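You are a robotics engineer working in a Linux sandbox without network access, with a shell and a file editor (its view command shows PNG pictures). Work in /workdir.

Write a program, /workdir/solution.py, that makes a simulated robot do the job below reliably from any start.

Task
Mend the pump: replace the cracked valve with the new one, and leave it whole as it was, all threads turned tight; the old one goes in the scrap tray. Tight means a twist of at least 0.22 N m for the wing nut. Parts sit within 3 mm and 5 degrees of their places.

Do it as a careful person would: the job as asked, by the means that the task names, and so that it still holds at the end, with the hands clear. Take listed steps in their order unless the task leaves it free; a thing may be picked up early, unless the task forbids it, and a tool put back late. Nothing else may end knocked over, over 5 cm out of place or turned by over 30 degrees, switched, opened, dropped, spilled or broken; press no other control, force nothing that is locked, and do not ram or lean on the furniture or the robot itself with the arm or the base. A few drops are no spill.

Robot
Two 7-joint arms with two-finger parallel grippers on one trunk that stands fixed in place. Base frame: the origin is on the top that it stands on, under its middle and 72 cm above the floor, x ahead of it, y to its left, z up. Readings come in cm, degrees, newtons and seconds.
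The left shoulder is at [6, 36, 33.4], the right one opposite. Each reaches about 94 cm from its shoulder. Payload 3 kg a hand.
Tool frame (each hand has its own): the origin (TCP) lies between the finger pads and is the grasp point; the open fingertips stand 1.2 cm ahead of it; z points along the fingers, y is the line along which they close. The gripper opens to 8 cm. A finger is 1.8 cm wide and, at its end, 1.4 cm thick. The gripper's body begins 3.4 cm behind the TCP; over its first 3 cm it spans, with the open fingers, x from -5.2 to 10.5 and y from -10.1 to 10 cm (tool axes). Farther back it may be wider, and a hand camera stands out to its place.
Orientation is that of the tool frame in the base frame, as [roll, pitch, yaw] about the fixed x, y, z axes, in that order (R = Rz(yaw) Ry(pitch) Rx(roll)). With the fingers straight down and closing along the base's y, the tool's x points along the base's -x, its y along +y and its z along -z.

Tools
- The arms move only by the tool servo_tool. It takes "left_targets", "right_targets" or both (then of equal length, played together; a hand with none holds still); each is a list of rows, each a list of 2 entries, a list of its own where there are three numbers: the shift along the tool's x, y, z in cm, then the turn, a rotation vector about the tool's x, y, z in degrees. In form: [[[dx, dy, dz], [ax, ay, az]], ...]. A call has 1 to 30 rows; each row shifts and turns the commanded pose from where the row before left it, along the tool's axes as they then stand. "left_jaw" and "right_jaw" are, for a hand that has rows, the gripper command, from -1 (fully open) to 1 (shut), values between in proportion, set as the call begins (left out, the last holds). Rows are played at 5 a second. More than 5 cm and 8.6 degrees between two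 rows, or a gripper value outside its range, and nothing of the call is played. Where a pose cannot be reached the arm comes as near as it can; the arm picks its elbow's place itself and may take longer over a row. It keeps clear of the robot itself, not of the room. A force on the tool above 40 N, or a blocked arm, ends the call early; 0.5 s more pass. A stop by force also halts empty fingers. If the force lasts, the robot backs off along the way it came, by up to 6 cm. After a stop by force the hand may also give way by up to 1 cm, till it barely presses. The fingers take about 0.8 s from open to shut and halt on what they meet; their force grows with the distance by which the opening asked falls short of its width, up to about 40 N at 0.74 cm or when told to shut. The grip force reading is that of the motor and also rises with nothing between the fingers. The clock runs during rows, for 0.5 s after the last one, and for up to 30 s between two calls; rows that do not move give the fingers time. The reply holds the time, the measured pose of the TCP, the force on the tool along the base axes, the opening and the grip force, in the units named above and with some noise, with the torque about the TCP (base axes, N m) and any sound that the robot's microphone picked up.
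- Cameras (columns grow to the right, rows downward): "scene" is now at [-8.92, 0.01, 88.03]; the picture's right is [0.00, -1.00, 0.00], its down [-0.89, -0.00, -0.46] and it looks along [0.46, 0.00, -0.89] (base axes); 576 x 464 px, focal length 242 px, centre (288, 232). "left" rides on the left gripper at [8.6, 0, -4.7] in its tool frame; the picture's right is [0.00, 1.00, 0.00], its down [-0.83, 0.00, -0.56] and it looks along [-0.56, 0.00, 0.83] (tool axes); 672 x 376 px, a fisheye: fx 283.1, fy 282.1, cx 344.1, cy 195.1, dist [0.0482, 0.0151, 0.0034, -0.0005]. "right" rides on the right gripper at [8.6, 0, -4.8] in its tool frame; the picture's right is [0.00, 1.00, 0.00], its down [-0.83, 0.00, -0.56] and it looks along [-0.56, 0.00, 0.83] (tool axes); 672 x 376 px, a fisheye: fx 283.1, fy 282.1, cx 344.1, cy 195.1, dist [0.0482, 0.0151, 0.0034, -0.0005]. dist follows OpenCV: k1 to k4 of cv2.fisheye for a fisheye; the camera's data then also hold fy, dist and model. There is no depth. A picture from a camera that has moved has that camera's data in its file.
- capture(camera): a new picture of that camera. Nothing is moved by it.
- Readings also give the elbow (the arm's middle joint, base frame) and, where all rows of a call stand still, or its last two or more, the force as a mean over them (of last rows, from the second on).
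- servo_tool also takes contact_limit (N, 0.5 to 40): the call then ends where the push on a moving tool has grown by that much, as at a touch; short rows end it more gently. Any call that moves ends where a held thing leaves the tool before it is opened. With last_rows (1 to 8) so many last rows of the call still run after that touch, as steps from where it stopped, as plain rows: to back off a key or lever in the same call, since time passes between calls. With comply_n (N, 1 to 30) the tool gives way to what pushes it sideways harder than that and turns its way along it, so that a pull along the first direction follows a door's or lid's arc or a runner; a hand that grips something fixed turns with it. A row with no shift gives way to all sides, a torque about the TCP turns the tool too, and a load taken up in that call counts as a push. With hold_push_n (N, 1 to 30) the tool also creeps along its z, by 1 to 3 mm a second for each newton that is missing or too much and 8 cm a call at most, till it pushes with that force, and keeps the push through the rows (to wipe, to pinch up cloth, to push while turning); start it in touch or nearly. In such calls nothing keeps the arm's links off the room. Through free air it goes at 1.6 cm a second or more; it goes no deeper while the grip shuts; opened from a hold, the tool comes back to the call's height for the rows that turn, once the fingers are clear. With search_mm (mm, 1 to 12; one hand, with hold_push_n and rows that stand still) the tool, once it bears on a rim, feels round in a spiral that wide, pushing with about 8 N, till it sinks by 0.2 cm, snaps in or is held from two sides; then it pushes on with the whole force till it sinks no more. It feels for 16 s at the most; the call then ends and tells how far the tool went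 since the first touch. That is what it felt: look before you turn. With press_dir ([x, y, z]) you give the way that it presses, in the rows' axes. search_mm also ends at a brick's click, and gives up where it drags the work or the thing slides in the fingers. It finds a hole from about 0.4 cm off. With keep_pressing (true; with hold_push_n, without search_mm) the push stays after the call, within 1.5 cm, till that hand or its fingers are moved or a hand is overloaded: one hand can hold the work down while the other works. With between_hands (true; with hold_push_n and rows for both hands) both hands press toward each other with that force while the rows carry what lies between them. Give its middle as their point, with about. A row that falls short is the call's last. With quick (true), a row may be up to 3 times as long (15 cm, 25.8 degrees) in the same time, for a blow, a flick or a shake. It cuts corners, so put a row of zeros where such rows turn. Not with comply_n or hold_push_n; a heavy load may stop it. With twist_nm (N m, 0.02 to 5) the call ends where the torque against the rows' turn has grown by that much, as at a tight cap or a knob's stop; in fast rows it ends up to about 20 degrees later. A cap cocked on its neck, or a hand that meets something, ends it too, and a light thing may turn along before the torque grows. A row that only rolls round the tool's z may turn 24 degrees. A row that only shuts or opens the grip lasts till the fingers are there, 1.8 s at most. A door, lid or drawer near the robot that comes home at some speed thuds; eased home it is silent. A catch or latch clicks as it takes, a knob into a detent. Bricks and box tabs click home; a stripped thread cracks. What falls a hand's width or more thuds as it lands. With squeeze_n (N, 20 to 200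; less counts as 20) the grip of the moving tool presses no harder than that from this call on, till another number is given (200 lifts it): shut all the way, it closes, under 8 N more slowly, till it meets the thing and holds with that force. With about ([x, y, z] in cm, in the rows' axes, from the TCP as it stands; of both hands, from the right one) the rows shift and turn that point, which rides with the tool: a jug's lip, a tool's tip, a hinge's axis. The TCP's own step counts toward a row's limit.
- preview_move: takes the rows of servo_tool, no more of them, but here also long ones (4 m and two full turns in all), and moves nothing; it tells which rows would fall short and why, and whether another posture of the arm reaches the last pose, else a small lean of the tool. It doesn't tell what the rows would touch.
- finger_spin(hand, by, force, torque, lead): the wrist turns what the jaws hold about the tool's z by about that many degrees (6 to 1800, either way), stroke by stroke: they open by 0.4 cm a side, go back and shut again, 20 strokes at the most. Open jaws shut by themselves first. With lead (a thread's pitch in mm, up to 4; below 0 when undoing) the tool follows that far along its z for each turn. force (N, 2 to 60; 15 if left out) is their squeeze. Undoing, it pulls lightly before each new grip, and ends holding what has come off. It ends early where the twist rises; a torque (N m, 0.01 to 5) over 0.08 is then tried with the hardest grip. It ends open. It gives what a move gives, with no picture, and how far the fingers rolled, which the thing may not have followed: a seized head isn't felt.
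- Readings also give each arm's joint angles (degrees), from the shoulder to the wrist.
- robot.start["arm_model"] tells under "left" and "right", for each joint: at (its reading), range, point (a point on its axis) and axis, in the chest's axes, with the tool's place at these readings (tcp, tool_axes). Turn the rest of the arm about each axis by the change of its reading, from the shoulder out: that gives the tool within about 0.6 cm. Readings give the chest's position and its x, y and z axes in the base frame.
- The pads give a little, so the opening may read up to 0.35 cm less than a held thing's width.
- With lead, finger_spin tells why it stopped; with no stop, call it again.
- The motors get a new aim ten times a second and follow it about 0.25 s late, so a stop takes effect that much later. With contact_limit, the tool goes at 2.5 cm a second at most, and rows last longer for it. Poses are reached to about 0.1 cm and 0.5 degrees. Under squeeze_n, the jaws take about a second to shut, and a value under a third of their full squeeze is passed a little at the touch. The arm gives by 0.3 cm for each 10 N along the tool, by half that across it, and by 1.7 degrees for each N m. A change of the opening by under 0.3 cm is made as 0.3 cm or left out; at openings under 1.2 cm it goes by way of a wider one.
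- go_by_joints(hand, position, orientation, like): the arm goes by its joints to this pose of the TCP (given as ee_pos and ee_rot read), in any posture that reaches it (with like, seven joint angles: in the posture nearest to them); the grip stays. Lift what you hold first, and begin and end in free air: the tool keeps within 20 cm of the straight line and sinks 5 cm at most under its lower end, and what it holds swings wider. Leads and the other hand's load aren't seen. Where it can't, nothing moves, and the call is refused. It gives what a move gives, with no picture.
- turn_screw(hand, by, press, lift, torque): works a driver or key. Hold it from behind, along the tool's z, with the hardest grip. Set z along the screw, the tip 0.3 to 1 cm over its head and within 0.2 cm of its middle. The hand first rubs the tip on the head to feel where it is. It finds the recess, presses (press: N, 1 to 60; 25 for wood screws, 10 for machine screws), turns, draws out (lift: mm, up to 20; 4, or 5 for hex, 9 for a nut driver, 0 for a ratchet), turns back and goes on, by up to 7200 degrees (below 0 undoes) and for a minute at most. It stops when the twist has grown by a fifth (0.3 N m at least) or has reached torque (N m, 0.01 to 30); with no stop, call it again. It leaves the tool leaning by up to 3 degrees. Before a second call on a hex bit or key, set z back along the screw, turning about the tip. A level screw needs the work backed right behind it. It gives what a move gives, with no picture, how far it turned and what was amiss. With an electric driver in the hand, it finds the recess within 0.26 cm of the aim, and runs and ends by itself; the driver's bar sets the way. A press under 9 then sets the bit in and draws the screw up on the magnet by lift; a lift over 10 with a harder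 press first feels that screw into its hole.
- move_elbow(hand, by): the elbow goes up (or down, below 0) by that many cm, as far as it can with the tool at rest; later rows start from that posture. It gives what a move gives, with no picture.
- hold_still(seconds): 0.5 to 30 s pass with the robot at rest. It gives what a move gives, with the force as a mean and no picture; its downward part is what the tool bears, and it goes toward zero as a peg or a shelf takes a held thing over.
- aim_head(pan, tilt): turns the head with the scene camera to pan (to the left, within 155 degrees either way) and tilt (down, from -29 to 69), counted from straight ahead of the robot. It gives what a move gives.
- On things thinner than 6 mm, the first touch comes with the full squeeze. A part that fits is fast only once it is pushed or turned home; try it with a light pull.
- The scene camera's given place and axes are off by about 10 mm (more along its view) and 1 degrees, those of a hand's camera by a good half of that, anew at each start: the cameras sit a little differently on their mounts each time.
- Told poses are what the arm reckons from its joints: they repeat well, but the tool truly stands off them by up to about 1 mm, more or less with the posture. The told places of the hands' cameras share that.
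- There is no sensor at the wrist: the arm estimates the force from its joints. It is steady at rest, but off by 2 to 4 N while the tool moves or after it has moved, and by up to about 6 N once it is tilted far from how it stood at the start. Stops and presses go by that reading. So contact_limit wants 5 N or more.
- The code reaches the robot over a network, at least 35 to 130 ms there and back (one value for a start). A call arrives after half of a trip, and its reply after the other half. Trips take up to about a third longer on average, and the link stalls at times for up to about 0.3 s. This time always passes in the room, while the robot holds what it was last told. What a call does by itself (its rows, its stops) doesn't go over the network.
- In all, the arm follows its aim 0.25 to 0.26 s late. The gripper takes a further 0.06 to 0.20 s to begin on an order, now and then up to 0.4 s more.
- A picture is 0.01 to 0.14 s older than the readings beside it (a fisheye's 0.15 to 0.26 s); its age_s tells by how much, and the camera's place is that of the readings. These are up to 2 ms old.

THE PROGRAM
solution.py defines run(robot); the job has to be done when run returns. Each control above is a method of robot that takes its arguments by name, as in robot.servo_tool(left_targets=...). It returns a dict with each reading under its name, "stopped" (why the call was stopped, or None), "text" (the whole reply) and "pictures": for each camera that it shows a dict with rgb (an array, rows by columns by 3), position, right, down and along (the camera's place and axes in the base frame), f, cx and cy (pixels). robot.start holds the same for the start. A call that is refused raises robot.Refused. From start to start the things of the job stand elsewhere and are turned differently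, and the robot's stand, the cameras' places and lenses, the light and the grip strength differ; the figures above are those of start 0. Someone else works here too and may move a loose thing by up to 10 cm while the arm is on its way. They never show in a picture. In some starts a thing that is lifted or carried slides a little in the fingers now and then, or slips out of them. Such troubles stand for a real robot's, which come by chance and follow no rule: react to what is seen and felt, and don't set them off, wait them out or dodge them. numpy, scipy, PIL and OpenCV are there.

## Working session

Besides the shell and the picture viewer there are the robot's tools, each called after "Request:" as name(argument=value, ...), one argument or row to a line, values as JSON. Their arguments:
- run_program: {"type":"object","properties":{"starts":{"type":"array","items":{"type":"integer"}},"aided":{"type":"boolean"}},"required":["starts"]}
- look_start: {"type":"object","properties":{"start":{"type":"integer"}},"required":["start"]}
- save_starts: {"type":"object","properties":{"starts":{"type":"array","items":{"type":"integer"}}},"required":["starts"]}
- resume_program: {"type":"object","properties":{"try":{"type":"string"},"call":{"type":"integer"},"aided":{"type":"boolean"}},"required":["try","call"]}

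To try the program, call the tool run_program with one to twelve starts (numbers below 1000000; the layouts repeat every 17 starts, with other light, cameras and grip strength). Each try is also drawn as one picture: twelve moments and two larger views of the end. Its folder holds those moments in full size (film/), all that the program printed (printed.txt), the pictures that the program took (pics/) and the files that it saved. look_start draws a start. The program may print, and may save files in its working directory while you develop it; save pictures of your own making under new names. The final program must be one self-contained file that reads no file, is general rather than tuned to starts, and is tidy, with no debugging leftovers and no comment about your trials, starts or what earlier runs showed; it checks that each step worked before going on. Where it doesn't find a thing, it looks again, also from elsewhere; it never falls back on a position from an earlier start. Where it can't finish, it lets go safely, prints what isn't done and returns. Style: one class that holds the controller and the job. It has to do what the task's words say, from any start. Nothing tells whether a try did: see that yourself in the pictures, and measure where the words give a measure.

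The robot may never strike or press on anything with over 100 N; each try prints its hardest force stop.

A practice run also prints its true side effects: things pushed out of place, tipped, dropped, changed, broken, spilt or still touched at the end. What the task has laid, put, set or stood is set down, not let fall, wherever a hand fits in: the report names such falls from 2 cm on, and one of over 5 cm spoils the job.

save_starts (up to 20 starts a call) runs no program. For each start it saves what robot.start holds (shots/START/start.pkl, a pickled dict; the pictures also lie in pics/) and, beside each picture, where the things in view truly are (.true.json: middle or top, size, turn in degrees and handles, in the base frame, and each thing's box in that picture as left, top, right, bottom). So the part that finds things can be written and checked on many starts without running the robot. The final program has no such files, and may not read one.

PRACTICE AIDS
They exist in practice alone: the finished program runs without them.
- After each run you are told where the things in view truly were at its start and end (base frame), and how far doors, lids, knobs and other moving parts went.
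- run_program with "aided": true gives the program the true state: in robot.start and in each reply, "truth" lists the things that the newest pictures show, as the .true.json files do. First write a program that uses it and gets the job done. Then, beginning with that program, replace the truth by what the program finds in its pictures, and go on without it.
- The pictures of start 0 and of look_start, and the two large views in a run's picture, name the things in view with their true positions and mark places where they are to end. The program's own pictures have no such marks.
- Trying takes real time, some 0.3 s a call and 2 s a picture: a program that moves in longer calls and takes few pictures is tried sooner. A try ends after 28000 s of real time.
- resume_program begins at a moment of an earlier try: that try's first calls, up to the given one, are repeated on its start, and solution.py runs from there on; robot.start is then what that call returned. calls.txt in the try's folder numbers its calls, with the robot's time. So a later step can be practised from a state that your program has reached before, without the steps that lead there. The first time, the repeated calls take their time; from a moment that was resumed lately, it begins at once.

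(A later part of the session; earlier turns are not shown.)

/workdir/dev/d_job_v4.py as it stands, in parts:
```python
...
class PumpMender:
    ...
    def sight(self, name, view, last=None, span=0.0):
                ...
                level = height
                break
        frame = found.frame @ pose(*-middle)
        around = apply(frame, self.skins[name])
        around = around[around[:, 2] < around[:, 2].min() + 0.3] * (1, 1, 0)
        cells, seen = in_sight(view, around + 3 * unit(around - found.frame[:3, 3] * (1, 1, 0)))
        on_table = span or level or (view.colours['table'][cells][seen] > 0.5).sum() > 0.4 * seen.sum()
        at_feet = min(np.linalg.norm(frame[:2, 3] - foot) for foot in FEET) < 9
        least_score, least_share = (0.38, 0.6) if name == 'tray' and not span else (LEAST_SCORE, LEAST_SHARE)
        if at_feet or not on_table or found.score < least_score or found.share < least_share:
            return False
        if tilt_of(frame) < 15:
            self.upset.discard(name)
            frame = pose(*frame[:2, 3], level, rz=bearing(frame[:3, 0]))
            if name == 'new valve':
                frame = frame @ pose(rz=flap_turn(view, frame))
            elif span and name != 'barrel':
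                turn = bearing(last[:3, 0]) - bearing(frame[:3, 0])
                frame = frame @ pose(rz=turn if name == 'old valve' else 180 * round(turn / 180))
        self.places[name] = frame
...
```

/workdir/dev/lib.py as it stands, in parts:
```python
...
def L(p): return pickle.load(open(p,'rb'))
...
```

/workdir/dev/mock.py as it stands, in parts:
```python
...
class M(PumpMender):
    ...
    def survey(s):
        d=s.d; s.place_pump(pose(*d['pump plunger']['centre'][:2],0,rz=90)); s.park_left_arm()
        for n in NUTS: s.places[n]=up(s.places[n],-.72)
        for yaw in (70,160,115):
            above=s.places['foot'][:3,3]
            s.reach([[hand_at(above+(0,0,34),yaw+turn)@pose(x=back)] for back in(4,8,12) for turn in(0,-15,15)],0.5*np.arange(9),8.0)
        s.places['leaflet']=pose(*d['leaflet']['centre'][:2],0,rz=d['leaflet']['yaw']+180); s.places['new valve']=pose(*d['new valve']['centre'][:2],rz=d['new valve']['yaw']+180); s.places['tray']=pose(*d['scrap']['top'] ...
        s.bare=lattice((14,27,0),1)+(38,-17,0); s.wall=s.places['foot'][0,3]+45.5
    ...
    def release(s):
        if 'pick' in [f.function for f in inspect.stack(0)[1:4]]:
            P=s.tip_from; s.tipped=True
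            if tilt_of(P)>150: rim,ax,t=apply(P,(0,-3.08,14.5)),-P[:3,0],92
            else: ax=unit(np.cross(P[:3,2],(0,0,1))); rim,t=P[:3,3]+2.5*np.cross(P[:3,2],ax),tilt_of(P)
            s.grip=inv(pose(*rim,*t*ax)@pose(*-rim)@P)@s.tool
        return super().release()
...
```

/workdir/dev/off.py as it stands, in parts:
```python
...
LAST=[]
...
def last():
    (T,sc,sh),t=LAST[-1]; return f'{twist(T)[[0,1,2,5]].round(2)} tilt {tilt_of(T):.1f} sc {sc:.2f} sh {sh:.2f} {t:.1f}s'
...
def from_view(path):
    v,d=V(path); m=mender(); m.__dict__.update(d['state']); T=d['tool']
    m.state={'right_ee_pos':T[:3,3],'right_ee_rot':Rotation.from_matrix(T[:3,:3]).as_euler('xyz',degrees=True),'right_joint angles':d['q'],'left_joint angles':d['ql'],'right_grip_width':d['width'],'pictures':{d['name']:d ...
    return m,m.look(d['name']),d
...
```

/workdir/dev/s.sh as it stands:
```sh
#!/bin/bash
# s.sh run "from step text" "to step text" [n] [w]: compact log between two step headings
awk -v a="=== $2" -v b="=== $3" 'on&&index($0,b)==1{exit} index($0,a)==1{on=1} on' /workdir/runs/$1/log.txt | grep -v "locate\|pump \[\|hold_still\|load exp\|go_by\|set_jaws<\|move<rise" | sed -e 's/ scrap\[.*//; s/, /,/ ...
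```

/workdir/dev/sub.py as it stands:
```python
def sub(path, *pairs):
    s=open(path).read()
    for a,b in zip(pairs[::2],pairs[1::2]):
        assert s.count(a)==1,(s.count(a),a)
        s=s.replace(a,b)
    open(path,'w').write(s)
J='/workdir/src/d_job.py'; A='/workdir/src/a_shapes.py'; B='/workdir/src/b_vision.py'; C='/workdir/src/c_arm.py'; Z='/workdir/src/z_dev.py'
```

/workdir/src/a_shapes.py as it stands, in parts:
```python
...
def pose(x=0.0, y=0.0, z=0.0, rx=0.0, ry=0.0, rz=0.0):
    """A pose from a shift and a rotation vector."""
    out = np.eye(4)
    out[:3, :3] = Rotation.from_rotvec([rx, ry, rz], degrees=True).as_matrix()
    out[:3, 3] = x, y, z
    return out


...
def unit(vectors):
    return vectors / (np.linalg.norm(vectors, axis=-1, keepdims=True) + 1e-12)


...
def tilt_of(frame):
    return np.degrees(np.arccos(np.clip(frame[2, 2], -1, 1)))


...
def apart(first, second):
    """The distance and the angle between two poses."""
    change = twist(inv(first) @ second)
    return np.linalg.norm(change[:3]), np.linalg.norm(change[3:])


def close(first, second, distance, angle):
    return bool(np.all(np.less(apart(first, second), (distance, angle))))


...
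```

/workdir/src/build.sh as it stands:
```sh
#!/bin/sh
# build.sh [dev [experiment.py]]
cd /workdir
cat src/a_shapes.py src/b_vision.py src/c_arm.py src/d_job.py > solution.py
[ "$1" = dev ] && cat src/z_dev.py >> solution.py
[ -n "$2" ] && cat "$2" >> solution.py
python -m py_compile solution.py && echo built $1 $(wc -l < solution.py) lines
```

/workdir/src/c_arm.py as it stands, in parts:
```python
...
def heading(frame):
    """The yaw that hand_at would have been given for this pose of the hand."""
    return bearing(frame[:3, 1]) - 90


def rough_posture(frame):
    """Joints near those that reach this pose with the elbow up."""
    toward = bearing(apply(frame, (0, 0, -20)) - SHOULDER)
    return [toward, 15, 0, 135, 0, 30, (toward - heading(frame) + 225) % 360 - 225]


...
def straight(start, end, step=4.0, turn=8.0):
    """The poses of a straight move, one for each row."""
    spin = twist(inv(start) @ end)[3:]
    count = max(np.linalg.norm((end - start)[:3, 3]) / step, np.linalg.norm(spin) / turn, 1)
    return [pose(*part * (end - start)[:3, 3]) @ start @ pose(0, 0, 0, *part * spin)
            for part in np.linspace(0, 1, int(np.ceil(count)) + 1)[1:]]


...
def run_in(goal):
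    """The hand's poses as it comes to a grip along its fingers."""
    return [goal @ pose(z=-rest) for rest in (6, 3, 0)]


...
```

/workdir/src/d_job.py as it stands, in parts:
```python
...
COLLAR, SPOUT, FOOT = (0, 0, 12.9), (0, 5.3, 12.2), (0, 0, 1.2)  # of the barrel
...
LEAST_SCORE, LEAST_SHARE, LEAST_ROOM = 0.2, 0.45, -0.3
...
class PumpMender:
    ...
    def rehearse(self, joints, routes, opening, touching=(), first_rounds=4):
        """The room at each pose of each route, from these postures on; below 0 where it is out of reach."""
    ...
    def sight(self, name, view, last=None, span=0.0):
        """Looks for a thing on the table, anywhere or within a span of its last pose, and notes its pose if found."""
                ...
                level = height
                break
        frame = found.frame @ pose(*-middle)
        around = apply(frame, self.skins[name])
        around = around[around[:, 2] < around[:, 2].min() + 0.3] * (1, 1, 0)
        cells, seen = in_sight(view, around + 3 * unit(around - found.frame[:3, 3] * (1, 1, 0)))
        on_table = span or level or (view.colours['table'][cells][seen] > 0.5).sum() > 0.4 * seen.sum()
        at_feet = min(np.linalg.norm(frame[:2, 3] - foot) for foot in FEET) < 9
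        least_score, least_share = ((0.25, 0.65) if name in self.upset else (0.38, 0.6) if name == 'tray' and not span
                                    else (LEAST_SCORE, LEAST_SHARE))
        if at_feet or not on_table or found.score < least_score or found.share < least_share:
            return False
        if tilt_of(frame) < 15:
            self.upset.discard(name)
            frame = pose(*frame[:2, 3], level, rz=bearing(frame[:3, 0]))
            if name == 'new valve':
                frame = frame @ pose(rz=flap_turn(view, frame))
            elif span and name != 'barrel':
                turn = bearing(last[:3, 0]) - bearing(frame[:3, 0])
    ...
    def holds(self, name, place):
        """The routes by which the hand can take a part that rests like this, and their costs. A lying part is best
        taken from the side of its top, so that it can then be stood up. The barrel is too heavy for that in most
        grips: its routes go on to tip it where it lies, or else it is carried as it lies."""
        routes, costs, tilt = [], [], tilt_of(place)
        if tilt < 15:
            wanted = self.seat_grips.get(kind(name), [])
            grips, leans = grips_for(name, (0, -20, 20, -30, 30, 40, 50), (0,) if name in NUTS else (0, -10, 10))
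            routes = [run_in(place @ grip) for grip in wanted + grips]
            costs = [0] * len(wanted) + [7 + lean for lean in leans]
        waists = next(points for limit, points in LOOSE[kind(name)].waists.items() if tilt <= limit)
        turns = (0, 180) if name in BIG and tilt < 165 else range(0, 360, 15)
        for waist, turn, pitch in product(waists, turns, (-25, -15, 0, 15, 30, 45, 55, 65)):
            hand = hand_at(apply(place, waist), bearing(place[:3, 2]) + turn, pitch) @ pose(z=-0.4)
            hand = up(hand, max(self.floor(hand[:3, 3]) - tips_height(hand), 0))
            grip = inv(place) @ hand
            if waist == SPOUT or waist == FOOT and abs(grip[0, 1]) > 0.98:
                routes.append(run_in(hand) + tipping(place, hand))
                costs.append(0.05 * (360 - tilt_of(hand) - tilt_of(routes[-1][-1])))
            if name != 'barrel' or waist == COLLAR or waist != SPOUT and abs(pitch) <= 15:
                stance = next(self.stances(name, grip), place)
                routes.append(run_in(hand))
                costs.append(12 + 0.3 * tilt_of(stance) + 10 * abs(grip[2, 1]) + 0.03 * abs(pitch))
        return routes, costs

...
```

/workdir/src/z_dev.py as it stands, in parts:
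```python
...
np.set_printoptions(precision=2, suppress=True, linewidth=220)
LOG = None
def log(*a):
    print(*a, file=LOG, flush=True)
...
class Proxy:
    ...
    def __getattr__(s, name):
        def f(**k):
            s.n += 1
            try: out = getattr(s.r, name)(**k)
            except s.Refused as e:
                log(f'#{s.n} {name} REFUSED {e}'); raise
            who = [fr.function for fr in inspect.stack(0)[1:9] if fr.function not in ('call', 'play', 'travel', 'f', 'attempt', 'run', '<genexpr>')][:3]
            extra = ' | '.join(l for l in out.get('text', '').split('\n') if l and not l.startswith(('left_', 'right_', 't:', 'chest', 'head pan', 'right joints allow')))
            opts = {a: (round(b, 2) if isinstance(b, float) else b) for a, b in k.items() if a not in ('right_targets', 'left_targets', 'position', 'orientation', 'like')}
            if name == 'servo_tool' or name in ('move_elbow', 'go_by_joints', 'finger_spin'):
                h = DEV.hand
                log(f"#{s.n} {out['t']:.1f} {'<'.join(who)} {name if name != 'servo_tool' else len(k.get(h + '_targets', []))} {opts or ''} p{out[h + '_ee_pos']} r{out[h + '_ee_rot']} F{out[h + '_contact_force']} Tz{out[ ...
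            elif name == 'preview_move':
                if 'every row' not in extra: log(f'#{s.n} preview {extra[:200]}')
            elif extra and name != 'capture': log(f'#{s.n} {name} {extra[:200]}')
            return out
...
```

```bash
cd /workdir && sed -i 's/park_left_arm/park_other_arm/' dev/mock.py dev/mockfall.py; export OMP_NUM_THREADS=1; time python dev/mock.py $(seq 0 16) 2>&1 | tail -30 | sed 's/high.*\[/[/' | cut -c1-150; cat dev/mockfall.py | cut -c1-240
```

```text
0 ok 521 worst 0.9 reposes 25 qmax3 22 asides 5 none [] ['42,-30', '37,1', '33,-6', '42,-9', '43,-44'] cpu 41
1 ok 442 worst 0.7 reposes 10 qmax3 23 asides 4 none [] ['42,-30', '34,2', '33,-6', '42,-9'] cpu 31
2 ok 460 worst 0.7 reposes 15 qmax3 25 asides 4 none [] ['42,-30', '34,2', '34,-6', '43,-9'] cpu 30
3 ok 441 worst 0.7 reposes 10 qmax3 24 asides 4 none [] ['42,-30', '34,2', '38,-5', '46,-9'] cpu 28
4 ok 490 worst 0.4 reposes 19 qmax3 24 asides 5 none ['insert'] ['42,-30', '34,2', '42,-2', '39,-9', '29,8'] cpu 39
5 ok 436 worst 0.5 reposes 8 qmax3 24 asides 4 none [] ['42,-30', '34,2', '35,10', '42,-9'] cpu 29
6 ok 454 worst 0.7 reposes 14 qmax3 25 asides 4 none [] ['42,-30', '34,2', '39,9', '42,-9'] cpu 28
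7 ok 446 worst 0.4 reposes 11 qmax3 24 asides 4 none [] ['42,-30', '36,1', '38,9', '42,-9'] cpu 35
8 ok 467 worst 0.7 reposes 15 qmax3 24 asides 5 none ['insert'] ['42,-30', '34,2', '34,10', '42,-9', '24,-1'] cpu 31
9 ok 457 worst 0.5 reposes 13 qmax3 25 asides 4 none [] ['42,-30', '36,2', '32,-5', '42,-9'] cpu 26
10 ok 476 worst 0.7 reposes 20 qmax3 25 asides 4 none [] ['42,-30', '34,2', '30,-5', '42,-9'] cpu 33
11 ok 456 worst 0.8 reposes 14 qmax3 25 asides 4 none [] ['42,-30', '34,2', '34,-6', '43,-9'] cpu 33
12 ok 444 worst 0.8 reposes 8 qmax3 22 asides 4 none [] ['42,-30', '34,-2', '41,2', '42,-9'] cpu 32
13 ok 495 worst 0.7 reposes 19 qmax3 24 asides 5 none [] ['42,-30', '34,2', '42,2', '42,-9', '26,6'] cpu 40
14 ok 558 worst 0.3 reposes 26 qmax3 25 asides 6 none ['pick', 'pick'] ['42,-30', '34,2', '34,-6', '43,-9', '27,6'] cpu 60
15 ok 444 worst 0.9 reposes 10 qmax3 24 asides 4 none [] ['42,-30', '34,2', '42,2', '42,-9'] cpu 33
16 ok 442 worst 0.7 reposes 10 qmax3 25 asides 4 none [] ['42,-30', '34,2', '35,10', '42,-9'] cpu 29
"""mockfall.py part n: planning of the recovery from random rests"""
import sys
exec(open('/workdir/dev/mock.py').read().split("def one(i)")[0])
ORDER=['plunger','near nut','far nut','barrel','old valve']
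def one(a):
    name,k=a; rng=np.random.default_rng(k); m=M(k%17); m.survey(); m.log=[]
    for n in ORDER[:ORDER.index(name)+1] if name in ORDER else ORDER:
        m.fitted.remove(n); m.places[n]=pose(*PARTS[n].aside,0)@pose(x=-4*(n=='near nut'),y=-7*(n=='near nut'))
    m.seat_grips.update(plunger=[hand_at((0,0,14.9),0),hand_at((0,0,14.9),180)],barrel=[hand_at((0,0,12.9),y) for y in (42,138)],valve=[hand_at((0,0,2.35),y) for y in (0,6,-6,12)])
    if name=='new valve': m.places['old valve']=m.places['tray']
    rest=LOOSE[kind(name)].rests[k%len(LOOSE[kind(name)].rests)]; m.places.pop(name); tree=m.surface()
    while True:
        spot=(*(m.places['foot'][:2,3]+rng.uniform(*(((10,-55),(36,0)) if name=='plunger' else ((0,-30),(32,8))))),0); T=m.resting(name,pose(rz=rng.uniform(0,360))@pose(rx=rest[0])@pose(rz=rest[1]),spot); P=apply(T,m.skins[name])
        if tree.query(P)[0].min()>.5 and MAST_SURFACE.query(P)[0].min()>.5 and m.floor(np.array(spot))==0: break
    m.places[name]=T; m.upset.add(name); m.slipped.add(name); m.trail=[m.tool]; t0=m.robot.t; seq=[]
    let_go=m.let_go
    def lg(w): n=m.held; m.tipped=False; let_go(w); seq.append('T'*m.tipped+f'{tilt_of(m.released[n]):.0f}')
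    m.let_go=lg
    head=f'{name} {k} rest {rest} at {np.round(spot[:2]-m.places["foot"][:2,3])} top {bearing(T[:3,2]):.0f}'
    try:
        try: m.bring(name,m.stands_aside,m.put_aside)
        except RuntimeError: seq.append('!'); m.back_off(); m.bring(name,m.stands_aside,m.put_aside)
        return f'ok {head} {seq} {m.robot.t-t0:.0f}s'
    except RuntimeError as e: return f'FAIL {head} {seq} {e} | '+' | '.join(l.split('NONE')[1] for l in m.log if 'NONE' in l)[:80]
if __name__=='__main__':
    from multiprocessing import Pool
    ks=range(int(sys.argv[2])) if len(sys.argv)==3 else [int(x) for x in sys.argv[2:] if x!='-v']
    for r in Pool(2,maxtasksperchild=1).map(one,[(sys.argv[1].replace('_',' '),k) for k in ks],1): print(r)
real	7m44.125s
user	9m27.848s
sys	0m12.221s
```

```bash
cd /workdir && cat dev/exp_drop.py; cat dev/falls.py | head -30; python dev/falls.py 2>/dev/null | tail -50 | cut -c1-170
```

```text
class Dev(Dev):
    drops = 0
    def attempt(s, what, step):
        if not hasattr(s, 'rng'):
            s.rng = np.random.default_rng(int(abs(s.robot.start['pictures']['scene']['f'] + s.robot.start['right_ee_pos'][0]) * 1e4)); s.late = s.rng.random() < 0.4
        s.what, s.drops, t = what, 0, s.state['t']
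        ok = super().attempt(what, step); log('RESULT', what, 'ok' if ok else 'FAILED', s.drops, round(s.state['t'] - t)); return ok
    def travel(s, poses, **options):
        if s.held and not s.skip and s.hand == 'right' and len(poses) > 7 and s.drops < (2 if s.held in NUTS else 1) and not (s.late and 'take out' in s.what) and s.held not in s.upset and s.what != 'let go' and level_gap(poses[0], poses[-1]) > 8:
            if s.rng.random() < (0.75 if s.held in NUTS else 0.3 if s.held == 'plunger' else 0.6):
                s.drops += 1; k = s.rng.integers(2, min(len(poses) - 3, 14))
                s.play(poses[:k]); name = s.held; s.upset.add(name); s.slipped.add(name); s.held = None
                s.play(poses[k:k + 3], opening=s.width + 2); s.held = name; s.release()
                log('DROP', name, f6(s.released[name])); raise RuntimeError(f'the {name} slipped (test)')
        super().travel(poses, **options)
import sys,glob,re,numpy as np
key=sys.argv[2]; lab={'plunger':'plunger','barrel':'barrel'}[key]
for lg in sorted(glob.glob(f'/workdir/runs/{sys.argv[1]}/log.txt')):
    L=open(lg).readlines(); p=None
    for i,l in enumerate(L):
        m=re.search(r' p(\[[^]]*\])',l)
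        if m and l[0]=='#': p=np.array(eval(m[1]))
        if (l.startswith('!!!') and key+' slipped' in l) or (l.startswith('DROP') and key in l):
            seen=[x for k in L[i:i+45] if k.startswith('   view_') for x in re.findall(lab+r'(\[[^]]*\])/(-?\d+)/(\d+)',k)][:2]
            if seen: c=np.array(eval(seen[-1][0])); print(lg[14:26],l[:4],p.round(),'->',c.round(),'tilt',seen[-1][2],'moved %.0f'%np.linalg.norm((c-p)[:2]))
```

```bash
cd /workdir && python dev/falls.py '0*' barrel | cut -c1-120; echo; python dev/falls.py '0*' plunger | cut -c1-120; echo; grep -h "^!!!.*slipped out" runs/02[1-9]*/log.txt | sed "s/.*('the //; s/ slipped.*//" | sort | uniq -c; ls -d runs/02[1-9]* | wc -l
```

```text
019_start102 !!!  [17. 10. 29.] -> [14. 10. 13.] tilt 0 moved 3
022_start120 DROP [34.  0. 25.] -> [27.  5.  7.] tilt 0 moved 8
022_start120 !!!  [34.  0. 25.] -> [27.  5.  7.] tilt 0 moved 8
022_start121 DROP [33. -2. 25.] -> [27.  3.  7.] tilt 0 moved 8
022_start121 !!!  [33. -2. 25.] -> [27.  3.  7.] tilt 0 moved 8
022_start122 DROP [22. 11. 32.] -> [22. -5.  6.] tilt 87 moved 16
022_start122 !!!  [22. 11. 32.] -> [22. -5.  6.] tilt 87 moved 16
022_start124 DROP [25.  8. 35.] -> [39.  0.  6.] tilt 87 moved 16
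022_start124 !!!  [25.  8. 35.] -> [39.  0.  6.] tilt 87 moved 16
022_start125 DROP [34. -2. 25.] -> [31.  2.  3.] tilt 70 moved 5
022_start125 !!!  [34. -2. 25.] -> [31.  2.  3.] tilt 70 moved 5
022_start127 DROP [26.  6. 29.] -> [44. 12.  7.] tilt 180 moved 19
022_start127 !!!  [26.  6. 29.] -> [44. 12.  7.] tilt 180 moved 19
022_start128 DROP [30.  5. 28.] -> [20. 24.  3.] tilt 69 moved 21
022_start128 !!!  [30.  5. 28.] -> [20. 24.  3.] tilt 69 moved 21
022_start129 DROP [31.  1. 27.] -> [22.  8.  7.] tilt 0 moved 11
022_start129 !!!  [31.  1. 27.] -> [22.  8.  7.] tilt 0 moved 11
022_start130 DROP [31.  5. 29.] -> [24.  9.  7.] tilt 0 moved 8
022_start130 !!!  [31.  5. 29.] -> [24.  9.  7.] tilt 0 moved 8
022_start131 DROP [ 48. -14.  18.] -> [42. -7.  7.] tilt 0 moved 9
022_start131 !!!  [ 48. -14.  18.] -> [42. -7.  7.] tilt 0 moved 9
023_start132 DROP [45. -6. 23.] -> [38.  7.  3.] tilt 70 moved 15
023_start132 !!!  [45. -6. 23.] -> [38.  7.  3.] tilt 70 moved 15
023_start132 !!!  [ 49. -19.  17.] -> [ 47. -24.   3.] tilt 70 moved 6
023_start132 DROP [42.  0. 35.] -> [34.  1.  3.] tilt 70 moved 8
023_start132 !!!  [42.  0. 35.] -> [34.  1.  3.] tilt 70 moved 8
023_start135 DROP [ 42. -11.  20.] -> [35. -4.  7.] tilt 0 moved 10
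023_start135 !!!  [ 42. -11.  20.] -> [35. -4.  7.] tilt 0 moved 10
023_start135 DROP [32.  4. 35.] -> [29.  1.  3.] tilt 70 moved 4
023_start135 !!!  [32.  4. 35.] -> [29.  1.  3.] tilt 70 moved 4
023_start136 DROP [24.  7. 35.] -> [20.  5.  5.] tilt 48 moved 5
023_start136 !!!  [24.  7. 35.] -> [20.  5.  5.] tilt 48 moved 5
023_start139 DROP [25.  9. 31.] -> [36.  4.  6.] tilt 87 moved 12
023_start139 !!!  [25.  9. 31.] -> [36.  4.  6.] tilt 87 moved 12
023_start139 !!!  [ 43. -16.  13.] -> [ 39. -17.   7.] tilt 180 moved 4
023_start141 DROP [ 43. -12.  35.] -> [ 42. -20.   7.] tilt 0 moved 8
023_start141 !!!  [ 43. -12.  35.] -> [ 42. -20.   7.] tilt 0 moved 8
023_start143 DROP [36. -2. 35.] -> [ 16. -21.   8.] tilt 175 moved 27
023_start143 !!!  [36. -2. 35.] -> [ 16. -21.   8.] tilt 175 moved 27
028_start110 !!!  [41. -8. 16.] -> [39. -8.  7.] tilt 0 moved 3
028_start115 !!!  [17. 20. 21.] -> [14. 20. 13.] tilt 0 moved 3

022_start120 DROP [39. -8. 44.] -> [44.  3.  3.] tilt 85 moved 12
022_start120 !!!  [39. -8. 44.] -> [44.  3.  3.] tilt 85 moved 12
022_start121 DROP [30.  3. 44.] -> [11. -4.  3.] tilt 85 moved 20
022_start121 !!!  [30.  3. 44.] -> [11. -4.  3.] tilt 85 moved 20
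022_start122 DROP [25.  8. 44.] -> [38.  4.  3.] tilt 85 moved 14
022_start122 !!!  [25.  8. 44.] -> [38.  4.  3.] tilt 85 moved 14
022_start123 DROP [ 40. -29.  44.] -> [ 47. -30.   3.] tilt 85 moved 7
022_start123 !!!  [ 40. -29.  44.] -> [ 47. -30.   3.] tilt 85 moved 7
022_start124 DROP [33.  0. 44.] -> [29.  5.  8.] tilt 0 moved 6
022_start124 !!!  [33.  0. 44.] -> [29.  5.  8.] tilt 0 moved 6
022_start125 DROP [39. -8. 44.] -> [25.  5.  3.] tilt 85 moved 19
022_start125 !!!  [39. -8. 44.] -> [25.  5.  3.] tilt 85 moved 19
022_start126 DROP [22. 10. 44.] -> [-78.  33. -69.] tilt 85 moved 103
022_start126 !!!  [22. 10. 44.] -> [-78.  33. -69.] tilt 85 moved 103
022_start127 DROP [ 40. -14.  44.] -> [21.  1.  3.] tilt 85 moved 25
022_start127 !!!  [ 40. -14.  44.] -> [21.  1.  3.] tilt 85 moved 25
022_start128 DROP [38. -8. 44.] -> [24. -8.  3.] tilt 85 moved 15
022_start128 !!!  [38. -8. 44.] -> [24. -8.  3.] tilt 85 moved 15
022_start129 DROP [33.  0. 44.] -> [ 38. -20.   3.] tilt 85 moved 20
022_start129 !!!  [33.  0. 44.] -> [ 38. -20.   3.] tilt 85 moved 20
022_start130 DROP [34.  1. 44.] -> [22. -8.  3.] tilt 85 moved 15
022_start130 !!!  [34.  1. 44.] -> [22. -8.  3.] tilt 85 moved 15
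022_start131 DROP [ 42. -15.  44.] -> [29. -8.  3.] tilt 85 moved 15
022_start131 !!!  [ 42. -15.  44.] -> [29. -8.  3.] tilt 85 moved 15
023_start132 DROP [ 37. -14.  37.] -> [49. -8.  3.] tilt 85 moved 13
023_start132 !!!  [ 37. -14.  37.] -> [49. -8.  3.] tilt 85 moved 13
023_start134 DROP [39. -3. 37.] -> [49. 15.  3.] tilt 85 moved 21
023_start134 !!!  [39. -3. 37.] -> [49. 15.  3.] tilt 85 moved 21
024_start142 !!!  [ 38. -42.  31.] -> [ 28. -49. -69.] tilt 85 moved 12
025_start145 !!!  [38. -8. 26.] -> [ 52. -17.   3.] tilt 85 moved 17
025_start148 !!!  [41. -7. 27.] -> [29. -1.  3.] tilt 85 moved 14
025_start148 !!!  [ 42. -38.   6.] -> [ 44. -32.   3.] tilt 85 moved 6
025_start148 !!!  [ 42. -27.  11.] -> [ 43. -26.   3.] tilt 85 moved 1
025_start152 !!!  [ 42. -30.  19.] -> [ 42. -27.   8.] tilt 0 moved 3
025_start155 !!!  [ 42. -20.  23.] -> [ 58. -14.   3.] tilt 163 moved 18
028_start102 !!!  [ 39. -12.  26.] -> [ 23. -79. -69.] tilt 84 moved 69
028_start115 !!!  [30. 10. 32.] -> [45.  8.  3.] tilt 85 moved 15
028_start115 !!!  [ 46. -19.   6.] -> [21. -6.  3.] tilt 85 moved 27
028_start158 !!!  [ 38. -17.  23.] -> [ 39. -22.   8.] tilt 0 moved 5
029_start155 !!!  [34. -0. 29.] -> [37. -5.  8.] tilt 0 moved 5

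      4 barrel
      7 far nut
     10 near nut
      5 new valve
      1 old valve
     12 plunger
64
```

```bash
cd /workdir && grep -n "^=== \|^!!!" runs/028_start146/log.txt | cut -c1-120 | sed -n 6,14p; for r in 023_start139 023_start143 022_start127; do echo $r; grep "^=== .*barrel\|^!!!\|^DROP\|^RESULT.*barrel" runs/$r/log.txt | grep -i barrel | cut -c1-110; done; src/build.sh dev
```

```text
173:=== scrap the old valve (snap_144) t=227.1 cpu=22
203:=== put in the new valve (snap_170) t=265.7 cpu=25
245:=== put in the barrel (snap_204) t=318.1 cpu=30
281:!!!  RuntimeError("the hand did not get where it should (stopped in row 3 (right hand): the force on the tool change
286:=== put in the barrel (snap_230) t=370.0 cpu=48
294:!!!  RuntimeError("the hand did not get where it should (stopped in row 4 (right hand): the force on the tool change
296:=== put in the barrel (snap_237) t=382.0 cpu=54
304:!!!  RuntimeError("the hand did not get where it should (stopped in row 3 (right hand): the force on the tool change
306:=== put in the barrel (snap_244) t=394.1 cpu=60
023_start139
=== take out the barrel (snap_153) t=226.2 cpu=26
DROP barrel [24.72  9.14 17.72  0.35  0.19 86.93]
!!!  RuntimeError('the barrel slipped (test)') ['bring:1420', 'put_aside:1224', 'reach:834', 'approach:1560', 
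=== take out the barrel (snap_168) t=247.1 cpu=28
=== take out the barrel (snap_185) t=276.2 cpu=37
!!!  RuntimeError('the barrel slipped out of the fingers') ['bring:1420', 'put_aside:1224', 'reach:834', 'appr
=== take out the barrel (snap_190) t=287.8 cpu=39
=== take out the barrel (snap_207) t=324.8 cpu=49
RESULT take out the barrel FAILED 1 102
023_start143
=== take out the barrel (snap_154) t=236.9 cpu=27
RESULT take out the barrel ok 0 31
=== put in the barrel (snap_279) t=403.1 cpu=44
DROP barrel [35.81 -1.84 22.45  0.15  0.43 84.3 ]
!!!  RuntimeError('the barrel slipped (test)') ['bring:1420', 'insert:1271', 'approach:1560', 'approach:824', 
=== put in the barrel (snap_292) t=422.2 cpu=46
!!!  RuntimeError('cannot find the barrel') ['bring:1410', 'trace:1023', 'find:1006']
=== put in the barrel (snap_340) t=547.2 cpu=117
!!!  RuntimeError('cannot find the barrel') ['bring:1410', 'trace:1023', 'find:1006']
=== put in the barrel (snap_388) t=676.7 cpu=191
!!!  RuntimeError('cannot find the barrel') ['bring:1410', 'trace:1023', 'find:1006']
=== put in the barrel (snap_436) t=813.5 cpu=272
!!!  RuntimeError('cannot find the barrel') ['bring:1410', 'trace:1023', 'find:1006']
RESULT put in the barrel FAILED 1 534
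022_start127
=== take out the barrel (snap_158) t=246.0 cpu=40
DROP barrel [26.41  6.5  16.37  0.54 -0.27 87.04]
!!!  RuntimeError('the barrel slipped (test)') ['bring:1370', 'put_aside:1180', 'reach:818', 'approach:1510', 
=== take out the barrel (snap_172) t=269.8 cpu=42
=== take out the barrel (snap_177) t=279.4 cpu=49
=== take out the barrel (snap_182) t=286.7 cpu=54
RESULT take out the barrel FAILED 54
built dev 1672 lines
```

```bash
cd /workdir && echo /workdir/runs/028_start146/snap_204.pkl > dev/resume.txt
```

```text
(no output)
```

Request:
resume_program(
  try="runs/028_start146",
  call=204,
  aided=true,
)

```text
start 146: the program ran to its end; ended at 728 s after 161 calls; force stops 0; side effects: none; picture: runs/030_start146/film.png
truly, at the start (base frame, cm): new valve middle [16.0, -5.0, 1.1], turned 63.0 degrees; pump barrel middle [8.9, 15.0, 12.6], turned -90.0 degrees; pump plunger middle [12.0, 15.0, 17.9], turned -90.0 degrees; wing nut middle [12.0, 21.4, 20.1], turned -90.0 degrees; wing nut middle [12.0, 8.6, 20.1], turned -90.0 degrees; scrap top [4.0, -21.0, 0.4], turned 0.0 degrees; leaflet middle [36.2, 51.4, 13.3], turned -78.0 degrees
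truly, at the end (base frame, cm): new valve middle [11.9, 15.1, 6.1], turned -91.0 degrees; pump barrel middle [29.1, 12.6, 5.9], turned -119.0 degrees; pump plunger middle [36.0, -21.1, 8.1], turned -100.0 degrees; wing nut middle [42.0, -1.0, 1.2], turned 102.0 degrees; wing nut middle [33.9, 2.0, 1.2], turned 80.0 degrees; cracked valve middle [2.3, -19.7, 1.5], turned -90.0 degrees; scrap top [4.0, -21.0, 0.4], turned 0.0 degrees
Trying to put in the barrel: the hand cannot get at the barrel
Trying to put in the barrel: the hand cannot get at the barrel
Trying to put in the barrel: the hand cannot get at the barrel
Trying to put in the barrel: the hand cannot get at the barrel
Trying to put in the barrel: the hand cannot get at the barrel
Not done: put in the barrel, put in the far nut, run the far nut down, put in the near nut, run the near nut down, tighten the near nut, tighten the far nut, tighten the near nut, put in the plunger, clear the hand
```

```bash
cd /workdir && K=barrel dev/s.sh 030_start146 "put in the barrel" "END" 50 170; grep "view_.*barrel" runs/028_start146/log.txt | sed -e 's/.*\(view_[0-9]*\).*\(barrel[^ ]*\).*/\1 \2/' | sed -n 18,40p | tr '\n' ' '
```

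```text
=== put in the barrel (snap_204) t=318.2 cpu=2
#206 323.3 pick 14 {jaw-1.0} p[41.61,6.8,18.83] r[-179.9,0.1,-58.3] F[-0.5,-0.6,0.9] Tz0.1 w7.99 
 reach [41.55 6.81 12.9 ] yaw 122 lean [0. 0.] room 0.9 of 88
 view_211 barrel[29.1,12.6,5.9]/-119/87
 sight barrel NONE 
 sight barrel [23.34 16.57 2.49] yaw 61 tilt 87 upset
 reach NONE of 22 best room -0.9
 view_213 barrel[29.1,12.6,5.9]/-119/87
 sight barrel [23.35 16.56 2.49] yaw 61 tilt 87 upset
 reach NONE of 22 best room -0.9
 view_215 barrel[29.1,12.6,5.9]/-119/87
 sight barrel [23.34 16.56 2.48] yaw 61 tilt 87 upset
#217 351.1 reach 17 {jaw-1.0} p[36.05,-25.95,42.08] r[180.0,-0.3,-135.1] F[-0.4,-0.6,-0.5] Tz-0.05 w7.99 
 reach [ 36. -26. 42.] yaw 45 lean [0. 0.] room 4.0 of 16
 reach NONE of 22 best room -1.5
!!! RuntimeError('the hand cannot get at the barrel') ['bring:1510','pick:1235']
#221 357.1 back_off<<module><_run_code 1 p[13.28,25.38,115.2] r[0.2,80.1,-55.4] F[2.2,-2.6,0.2] Tz-0.08 w7.99 left joints allow a turn about the tool's z of: [220.0,-130.
=== put in the barrel (snap_231) t=368.3 cpu=20
 reach NONE of 22 best room -0.9
 view_235 barrel[29.1,12.6,5.9]/-119/87
 sight barrel NONE upset
 sight barrel NONE upset
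#237 390.0 outlooks 30 {jaw-1.0} p[34.1,1.98,44.65] r[158.6,11.6,177.8] F[0.4,-0.9,0.9] Tz0.14 w7.99 
#238 392.6 outlooks 10 {jaw-1.0} p[15.0,16.68,22.02] r[-179.9,0.1,179.8] F[0.1,-0.6,0.7] Tz0.09 w7.99 
 reach [15.34 16.56 22. ] yaw 360 lean [0. 0.] room 2.2 of 9
 view_245 barrel[29.1,12.6,5.9]/-119/87
 sight barrel [23.32 16.86 2.45] yaw 61 tilt 86 upset
 reach NONE of 22 best room -1.0
 view_247 barrel[29.1,12.6,5.9]/-119/87
 sight barrel [23.29 16.81 2.49] yaw 61 tilt 86 upset
#249 439.4 reach 23 {jaw-1.0} p[35.95,-26.0,42.0] r[-179.9,0.2,-135.1] F[0.9,-0.4,0.6] Tz0.02 w7.99 
 reach [ 36. -26. 42.] yaw 45 lean [0. 0.] room 4.0 of 16
 reach NONE of 22 best room -1.6
!!! RuntimeError('the hand cannot get at the barrel') ['bring:1510','pick:1235']
#256 449.1 back_off<<module><_run_code 1 p[12.85,25.13,115.19] r[0.6,80.1,-57.1] F[3.1,-1.8,0.1] Tz-0.24 w7.99 left joints allow a turn about the tool's z of: [220.0,-130
=== put in the barrel (snap_266) t=460.2 cpu=75
 reach NONE of 22 best room -0.9
 view_270 barrel[29.1,12.6,5.9]/-119/87
 sight barrel NONE upset
 sight barrel NONE upset
#272 481.5 outlooks 30 {jaw-1.0} p[33.04,0.71,42.68] r[165.1,16.4,-162.8] F[1.0,0.5,1.8] Tz0.05 w7.99 
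#273 483.9 outlooks 9 {jaw-1.0} p[16.32,13.35,21.89] r[-180.0,-0.1,-154.8] F[0.7,-0.7,0.4] Tz0.04 w7.99 
 reach [16.05 13.41 22. ] yaw 25 lean [-0. 0.] room 3.0 of 9
 view_280 barrel[29.1,12.6,5.9]/-119/87
 sight barrel [23.28 16.76 2.47] yaw 61 tilt 87 upset
 reach NONE of 22 best room -0.9
 view_282 barrel[29.1,12.6,5.9]/-119/87
 sight barrel [23.29 16.76 2.46] yaw 61 tilt 86 upset
#284 530.0 reach 18 {jaw-1.0} p[36.04,-25.92,42.03] r[-179.7,0.1,-134.9] F[0.3,-1.2,1.0] Tz-0.02 w7.99 
 reach [ 36. -26. 42.] yaw 45 lean [0. 0.] room 4.0 of 16
view_127 barrel[8.9,15.0,12.6]/-90/0 view_138 barrel[38.5,7.7,11.2]/-100/0 view_144 barrel[38.5,7.4,7.3]/-101/0 view_149 barrel[38.5,7.4,7.3]/-101/0 view_162 barrel[38.5,7.4,7.3]/-101/0 view_164 barrel[38.5,7.4,7.3]/-101/0 view_170 barrel[38.5,7.4,7.3]/-101/0 view_179 barrel[29.1,12.6,5.9]/-119/87 view_190 barrel[29.1,12.6,5.9]/-119/87 view_193 barrel[29.1,12.6,5.9]/-119/87 view_200 barrel[29.1,12.6,5.9]/-119/87 view_204 barrel[29.1,12.6,5.9]/-119/87 view_211 barrel[29.1,12.6,5.9]/-119/87 view_216 barrel[29.1,12.6,5.9]/-119/87 view_225 barrel[44.0,4.7,10.7]/-7/32 view_235 barrel[43.7,3.6,10.8]/-6/42 view_242 barrel[43.6,3.6,10.8]/-5/43 view_249 barrel[43.5,3.4,10.8]/-5/45 view_256 barrel[43.6,3.2,10.9]/-4/48 view_263 barrel[43.5,3.2,11.0]/-4/48 view_271 barrel[43.5,3.1,11.0]/-3/49 view_280 barrel[43.5,3.1,11.0]/-3/49 view_288 barrel[43.5,3.0,10.9]/-3/49 
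```

```bash
cd /workdir && cat > /tmp/e.py <<'E'
exec(open('/workdir/dev/sub.py').read())
sub(J,'''        grips: its routes go on to tip it where it lies, or else it is carried as it lies."""''',
'''        grips: its routes go on to tip it where it lies, or else it is dragged or carried as it lies."""''',
'''            if name != 'barrel' or waist == COLLAR''','''            for drag in (8, -8) if waist == SPOUT else ():
                end = pose(*drag * unit(place[:3, 2] * (1, 1, 0))) @ hand
                if np.linalg.norm((self.bare - end[:3, 3])[:, :2], axis=1).min() < 4:
                    routes.append(run_in(hand) + straight(hand, end))
                    costs.append(14 - 1.5 * np.sign(drag @ 1) + 0.03 * abs(pitch))
            if name != 'barrel' or waist == COLLAR'''.replace('np.sign(drag @ 1)','np.sign(drag)'))
sub('/workdir/dev/mock.py',"""        if 'pick' in [f.function for f in inspect.stack(0)[1:4]]:
""","""        if 'pick' in [f.function for f in inspect.stack(0)[1:4]] and apart(s.tool,s.tip_from@s.grip)[1]>10:
""")
E
python /tmp/e.py; export OMP_NUM_THREADS=1; time python dev/mockfall.py barrel 2 3 4 7 8 9 12 13 14 17 18 19 22 23 24 27 28 29 2>&1 | cut -c1-170
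```

```text
ok barrel 2 rest (87, 15) at [14. -5.] top 62 ['87', 'T0'] 36s
ok barrel 3 rest (87, -15) at [ 19. -26.] top 66 ['87', '87', '!'] 29s
ok barrel 4 rest (180, 0) at [ 30. -11.] top -99 ['180', 'T88', '87', '87', 'T0', '!'] 100s
ok barrel 7 rest (87, 15) at [20.  4.] top -171 ['87', 'T0'] 46s
ok barrel 8 rest (87, -15) at [25.  3.] top 51 ['87', 'T0'] 35s
FAIL barrel 9 rest (180, 0) at [25. -3.] top -120 ['180', '180', '180', '180', '180', '!', '180', '180', '180', '180', '180'] the barrel does not stay where it is put | 
ok barrel 12 rest (87, 15) at [  6. -17.] top -7 ['87', '87', 'T0'] 30s
ok barrel 13 rest (87, -15) at [ 20. -30.] top -122 ['T0'] 26s
ok barrel 14 rest (180, 0) at [28. -6.] top 107 ['T88', '87', 'T0'] 48s
ok barrel 17 rest (87, 15) at [ 27. -24.] top 111 ['87', 'T0'] 20s
ok barrel 18 rest (87, -15) at [ 29. -25.] top 45 ['87', '87', 'T0'] 42s
ok barrel 19 rest (180, 0) at [  2. -18.] top 169 ['T88', 'T0'] 25s
ok barrel 22 rest (87, 15) at [18. -7.] top -72 ['87', 'T0', '0'] 41s
ok barrel 23 rest (87, -15) at [22. -6.] top -44 ['87', '87', '87', 'T0'] 49s
ok barrel 24 rest (180, 0) at [ 11. -15.] top 117 ['T88', 'T0'] 31s
ok barrel 27 rest (87, 15) at [28.  4.] top 19 ['T0', '0'] 35s
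FAIL barrel 28 rest (87, -15) at [27.  4.] top -174 ['!'] the hand cannot get at the barrel |  best room -0.7 |  best room -0.7 |  best room -0.7 |  best room -0.7 |  bes
ok barrel 29 rest (180, 0) at [ 13. -16.] top -82 ['180', 'T88', '87', 'T0'] 45s
real	5m24.598s
user	7m26.839s
sys	0m7.163s
```

```bash
cd /workdir && src/build.sh dev
```

```text
built dev 1677 lines
```

Request:
resume_program(
  try="runs/028_start146",
  call=204,
  aided=true,
)

```text
start 146: the program ran to its end; ended at 1861 s after 299 calls; force stops 0; side effects: none; picture: runs/031_start146/film.png
truly, at the start (base frame, cm): new valve middle [16.0, -5.0, 1.1], turned 63.0 degrees; pump barrel middle [8.9, 15.0, 12.6], turned -90.0 degrees; pump plunger middle [12.0, 15.0, 17.9], turned -90.0 degrees; wing nut middle [12.0, 21.4, 20.1], turned -90.0 degrees; wing nut middle [12.0, 8.6, 20.1], turned -90.0 degrees; scrap top [4.0, -21.0, 0.4], turned 0.0 degrees; leaflet middle [36.2, 51.4, 13.3], turned -78.0 degrees
truly, at the end (base frame, cm): new valve middle [11.9, 15.1, 6.1], turned -91.0 degrees; pump barrel middle [29.1, 12.6, 5.9], turned -119.0 degrees; pump plunger middle [36.0, -21.1, 8.1], turned -100.0 degrees; wing nut middle [42.0, -1.0, 1.2], turned 102.0 degrees; wing nut middle [33.9, 2.0, 1.2], turned 80.0 degrees; cracked valve middle [2.3, -19.7, 1.5], turned -90.0 degrees; scrap top [4.0, -21.0, 0.4], turned 0.0 degrees; leaflet middle [36.2, 51.4, 13.3], turned -78.0 degrees
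Trying to put in the barrel: the hand cannot get at the barrel
Trying to put in the barrel: the hand cannot get at the barrel
Trying to put in the barrel: the hand cannot get at the barrel
Trying to put in the barrel: the hand cannot get at the barrel
Trying to put in the barrel: the hand cannot get at the barrel
Not done: put in the barrel, put in the far nut, run the far nut down, put in the near nut, run the near nut down, tighten the near nut, tighten the far nut, tighten the near nut, put in the plunger, clear the hand
```

```bash
cd /workdir; K=barrel dev/s.sh 031_start146 "put in the barrel" "END" 40 170 | head -24; cat > /tmp/q.py <<'E'
exec(open('/workdir/dev/off.py').read())
m,v,d=from_view('runs/031_start146/view_213.pkl'); m.in_reach=lambda p:True
print({k:x[:3,3].round(1).tolist() for k,x in m.places.items()})
r,c=m.holds('barrel',m.places['barrel'])
joints=np.array([rough_posture(x[0]) for x in r]); R=m.rehearse(joints,r,8.0,['barrel','table'],25)
for x,k,q in zip(r,c,R): print(round(k,1),len(x),x[2][:3,3].round(),round(heading(x[2])),round(tilt_of(x[2])),q[:len(x)].round(1)[:12])
E
python /tmp/q.py | cut -c1-170
```

```text
=== put in the barrel (snap_204) t=318.2 cpu=1
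#206 323.1 pick 14 {jaw-1.0} p[41.57,6.84,18.76] r[-179.9,0.1,-58.5] F[1.1,-0.8,0.7] Tz0.1 w7.99 
 reach [41.55 6.81 12.9 ] yaw 122 lean [0. 0.] room 0.9 of 88
 view_211 barrel[29.1,12.6,5.9]/-119/87
 sight barrel NONE 
 sight barrel [23.36 16.55 2.48] yaw 61 tilt 87 upset
#213 341.1 pick 24 {jaw-1.0} p[34.52,8.81,14.59] r[180.0,-15.0,150.4] F[0.2,-1.4,0.3] Tz-0.09 w7.99 
 reach [33.17 9.59 8.75] yaw 330 lean [ 0. 15.] room 0.5 of 54
 view_216 barrel[29.1,12.6,5.9]/-119/87
 sight barrel NONE upset
 sight barrel NONE upset
#218 355.9 outlooks 9 {jaw-1.0} p[15.36,17.17,22.02] r[-179.8,0.0,175.5] F[0.8,-0.5,0.2] Tz-0.02 w7.99 
 reach [15.38 17.19 22. ] yaw 355 lean [0. 0.] room 2.6 of 9
 view_221 barrel[29.1,12.6,5.9]/-119/87
 sight barrel [23.28 16.86 2.52] yaw 61 tilt 86 upset
#223 390.0 pick 9 {jaw-1.0} p[34.4,8.99,14.58] r[179.8,-15.1,150.0] F[1.0,-1.7,0.7] Tz0.01 w7.99 
 reach [33.04 9.84 8.81] yaw 330 lean [-0. 15.] room 0.5 of 54
 view_226 barrel[29.1,12.6,5.9]/-119/87
 sight barrel NONE upset
 sight barrel [32.39 11.63 2.56] yaw -118 tilt 86 upset
#228 409.1 pick 27 {jaw-1.0} p[30.85,12.61,8.99] r[179.7,15.0,-29.4] F[1.3,-2.1,0.1] Tz-0.1 w7.99 
 reach [29.43 13.29 3.16] yaw 151 lean [ -0. -15.] room 0.6 of 38
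 view_231 barrel[29.1,12.6,5.9]/-119/87
 sight barrel NONE upsetTraceback (most recent call last):
  File "/tmp/q.py", line 2, in <module>
    m,v,d=from_view('runs/031_start146/view_213.pkl'); m.in_reach=lambda p:True
          ~~~~~~~~~^^^^^^^^^^^^^^^^^^^^^^^^^^^^^^^^^^
  File "<string>", line 22, in from_view
  File "<string>", line 45, in V
  File "<string>", line 4, in L
FileNotFoundError: [Errno 2] No such file or directory: 'runs/031_start146/view_213.pkl'
```

```bash
cd /workdir && grep -A16 "view_216" runs/031_start146/log.txt | grep "locate\|sight" | cut -c1-150; python - <<'E'
exec(open('/workdir/dev/off.py').read())
from PIL import Image
a=[L(f'/workdir/runs/031_start146/view_{n}.pkl')['lens']['rgb'] for n in (216,221)]
Image.fromarray(np.vstack(a)).save('/tmp/a.png')
E
tail -1 runs/031_start146/log.txt
```

```text
      locate ? span (2, 2, 0) -> [  34.02    9.83   10.02   -0.26   -0.05 -172.57] score 0.04 share 0.19 cpu 1.2
      locate ? span (2, 2, 0) -> [  30.88   11.04    5.56  -80.98   60.37 -143.19] score 0.22 share 0.37 cpu 0.5
      locate ? span (2, 2, 0) -> [ 31.4   11.91   5.52  -2.87  73.97 -61.84] score 0.25 share 0.42 cpu 0.5
      locate ? span (2, 2, 0) -> [31.9  11.61  3.78 85.38 36.32 59.88] score 0.39 share 0.59 cpu 0.6
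      locate ? span (2, 2, 0) -> [31.64 12.05  3.7  70.46 52.78 36.02] score 0.18 share 0.36 cpu 0.5
      locate ? span (2, 2, 0) -> [  29.17   14.18    4.5  -150.62  -98.32    0.53] score 0.05 share 0.22 cpu 0.5
      sight barrel NONE upset
      locate ? span (13, 13, 0) -> [ 34.99  16.83  10.03  -0.52  -0.17 148.43] score 0.10 share 0.18 cpu 1.7
      locate ? span (13, 13, 0) -> [ 23.86  17.15   5.56 -39.92 -57.69   6.88] score 0.20 share 0.62 cpu 0.9
      locate ? span (13, 13, 0) -> [ 23.07  16.6    5.57 -80.88  -5.88  94.22] score 0.17 share 0.54 cpu 0.9
      locate ? span (13, 13, 0) -> [ 23.8   16.68   3.72  37.09 -90.2  -81.14] score 0.24 share 0.75 cpu 0.9
      locate ? span (13, 13, 0) -> [31.64 12.05  3.7  70.46 52.78 36.02] score 0.18 share 0.36 cpu 0.9
      locate ? span (13, 13, 0) -> [ 35.56   9.26   4.48  35.13 176.51  -0.14] score 0.07 share 0.19 cpu 0.9
      sight barrel NONE upset
END 1860.9 cpu 1734.097367587 MB 214
```

View /tmp/a.png

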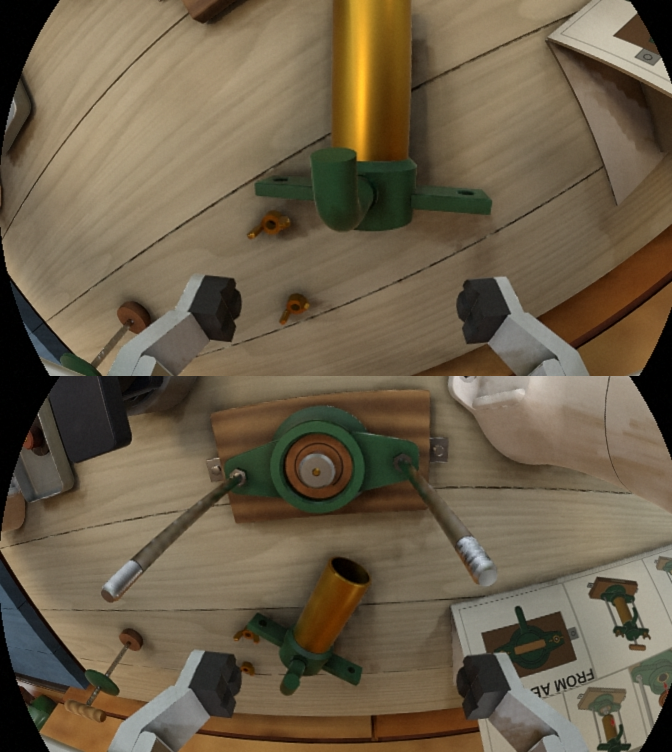

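```bash
cd /workdir && cat > /tmp/e.py <<'E'
exec(open('/workdir/dev/sub.py').read())
sub(J,'''        least_score, least_share = ((0.25, 0.65) if name in self.upset else (0.38, 0.6) if name == 'tray' and not span
                                    else (LEAST_SCORE, LEAST_SHARE))
''','''        least_score, least_share = (0.38, 0.6) if name == 'tray' and not span else (LEAST_SCORE, LEAST_SHARE)
        if name in self.upset and not (span and close(frame, last, 1.5, 12)):
            least_score, least_share = 0.25, 0.65
''')
sub(Z,"""            s.n += 1
""","""            s.n += 1
            if DEV.state['t'] > LIMIT: raise KeyError('out of time')
""","LOG = None\n","LOG, LIMIT = None, 1300\n")
E
python /tmp/e.py; cat > /tmp/q.py <<'E'
exec(open('/workdir/dev/off.py').read())
import re
vs=[int(x) for x in re.findall(r'view_(\d+)',open('runs/031_start146/log.txt').read())][1:14]
for n in vs:
    m,v,d=from_view(f'runs/031_start146/view_{n}.pkl'); last=pose(23.36,16.55,2.48)@from_view('runs/031_start146/view_216.pkl')[0].places['barrel']; last[:3,3]=(23.36,16.55,2.48)
    m.places['barrel']=last; LAST.clear(); ok=m.sight('barrel',v,last,2); b=max((r for r,_ in LAST),key=merit)
    print(n,d['tool'][:3,3].round(),ok,np.round(apart(m.places['barrel'],last),1),f'{b.score:.2f} {b.share:.2f}')
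E
python /tmp/q.py
```

```text
216 [35.  9. 15.] True [0.3 1.9] 0.39 0.58
221 [15. 17. 22.] True [0.3 0.4] 0.41 0.77
226 [34.  9. 15.] True [0.2 1. ] 0.35 0.60
231 [31. 13.  9.] True [0.2 1.1] 0.30 0.56
236 [39.  8. 22.] True [0.  0.1] 0.45 0.83
241 [36. 19. 22.] True [0.1 1. ] 0.36 0.80
246 [25.  8. 22.] True [0.1 1.1] 0.45 0.73
251 [34.  9. 14.] True [0.3 1.9] 0.41 0.56
256 [15. 17. 22.] True [0.3 0.3] 0.42 0.75
263 [34.  9. 15.] True [0.1 0.6] 0.35 0.63
268 [15. 18. 22.] True [0.3 0.3] 0.42 0.79
273 [23.  9. 22.] True [0.1 1. ] 0.41 0.78
278 [34.  9. 15.] True [0.3 1.6] 0.39 0.57
```

```bash
cd /workdir && sed -i 's/LOG, LIMIT = None, 1300/LOG, LIMIT = None, 600/' src/z_dev.py && src/build.sh dev; sed -i 's/LOG, LIMIT = None, 600/LOG, LIMIT = None, 1300/' src/z_dev.py
```

```text
built dev 1679 lines
```

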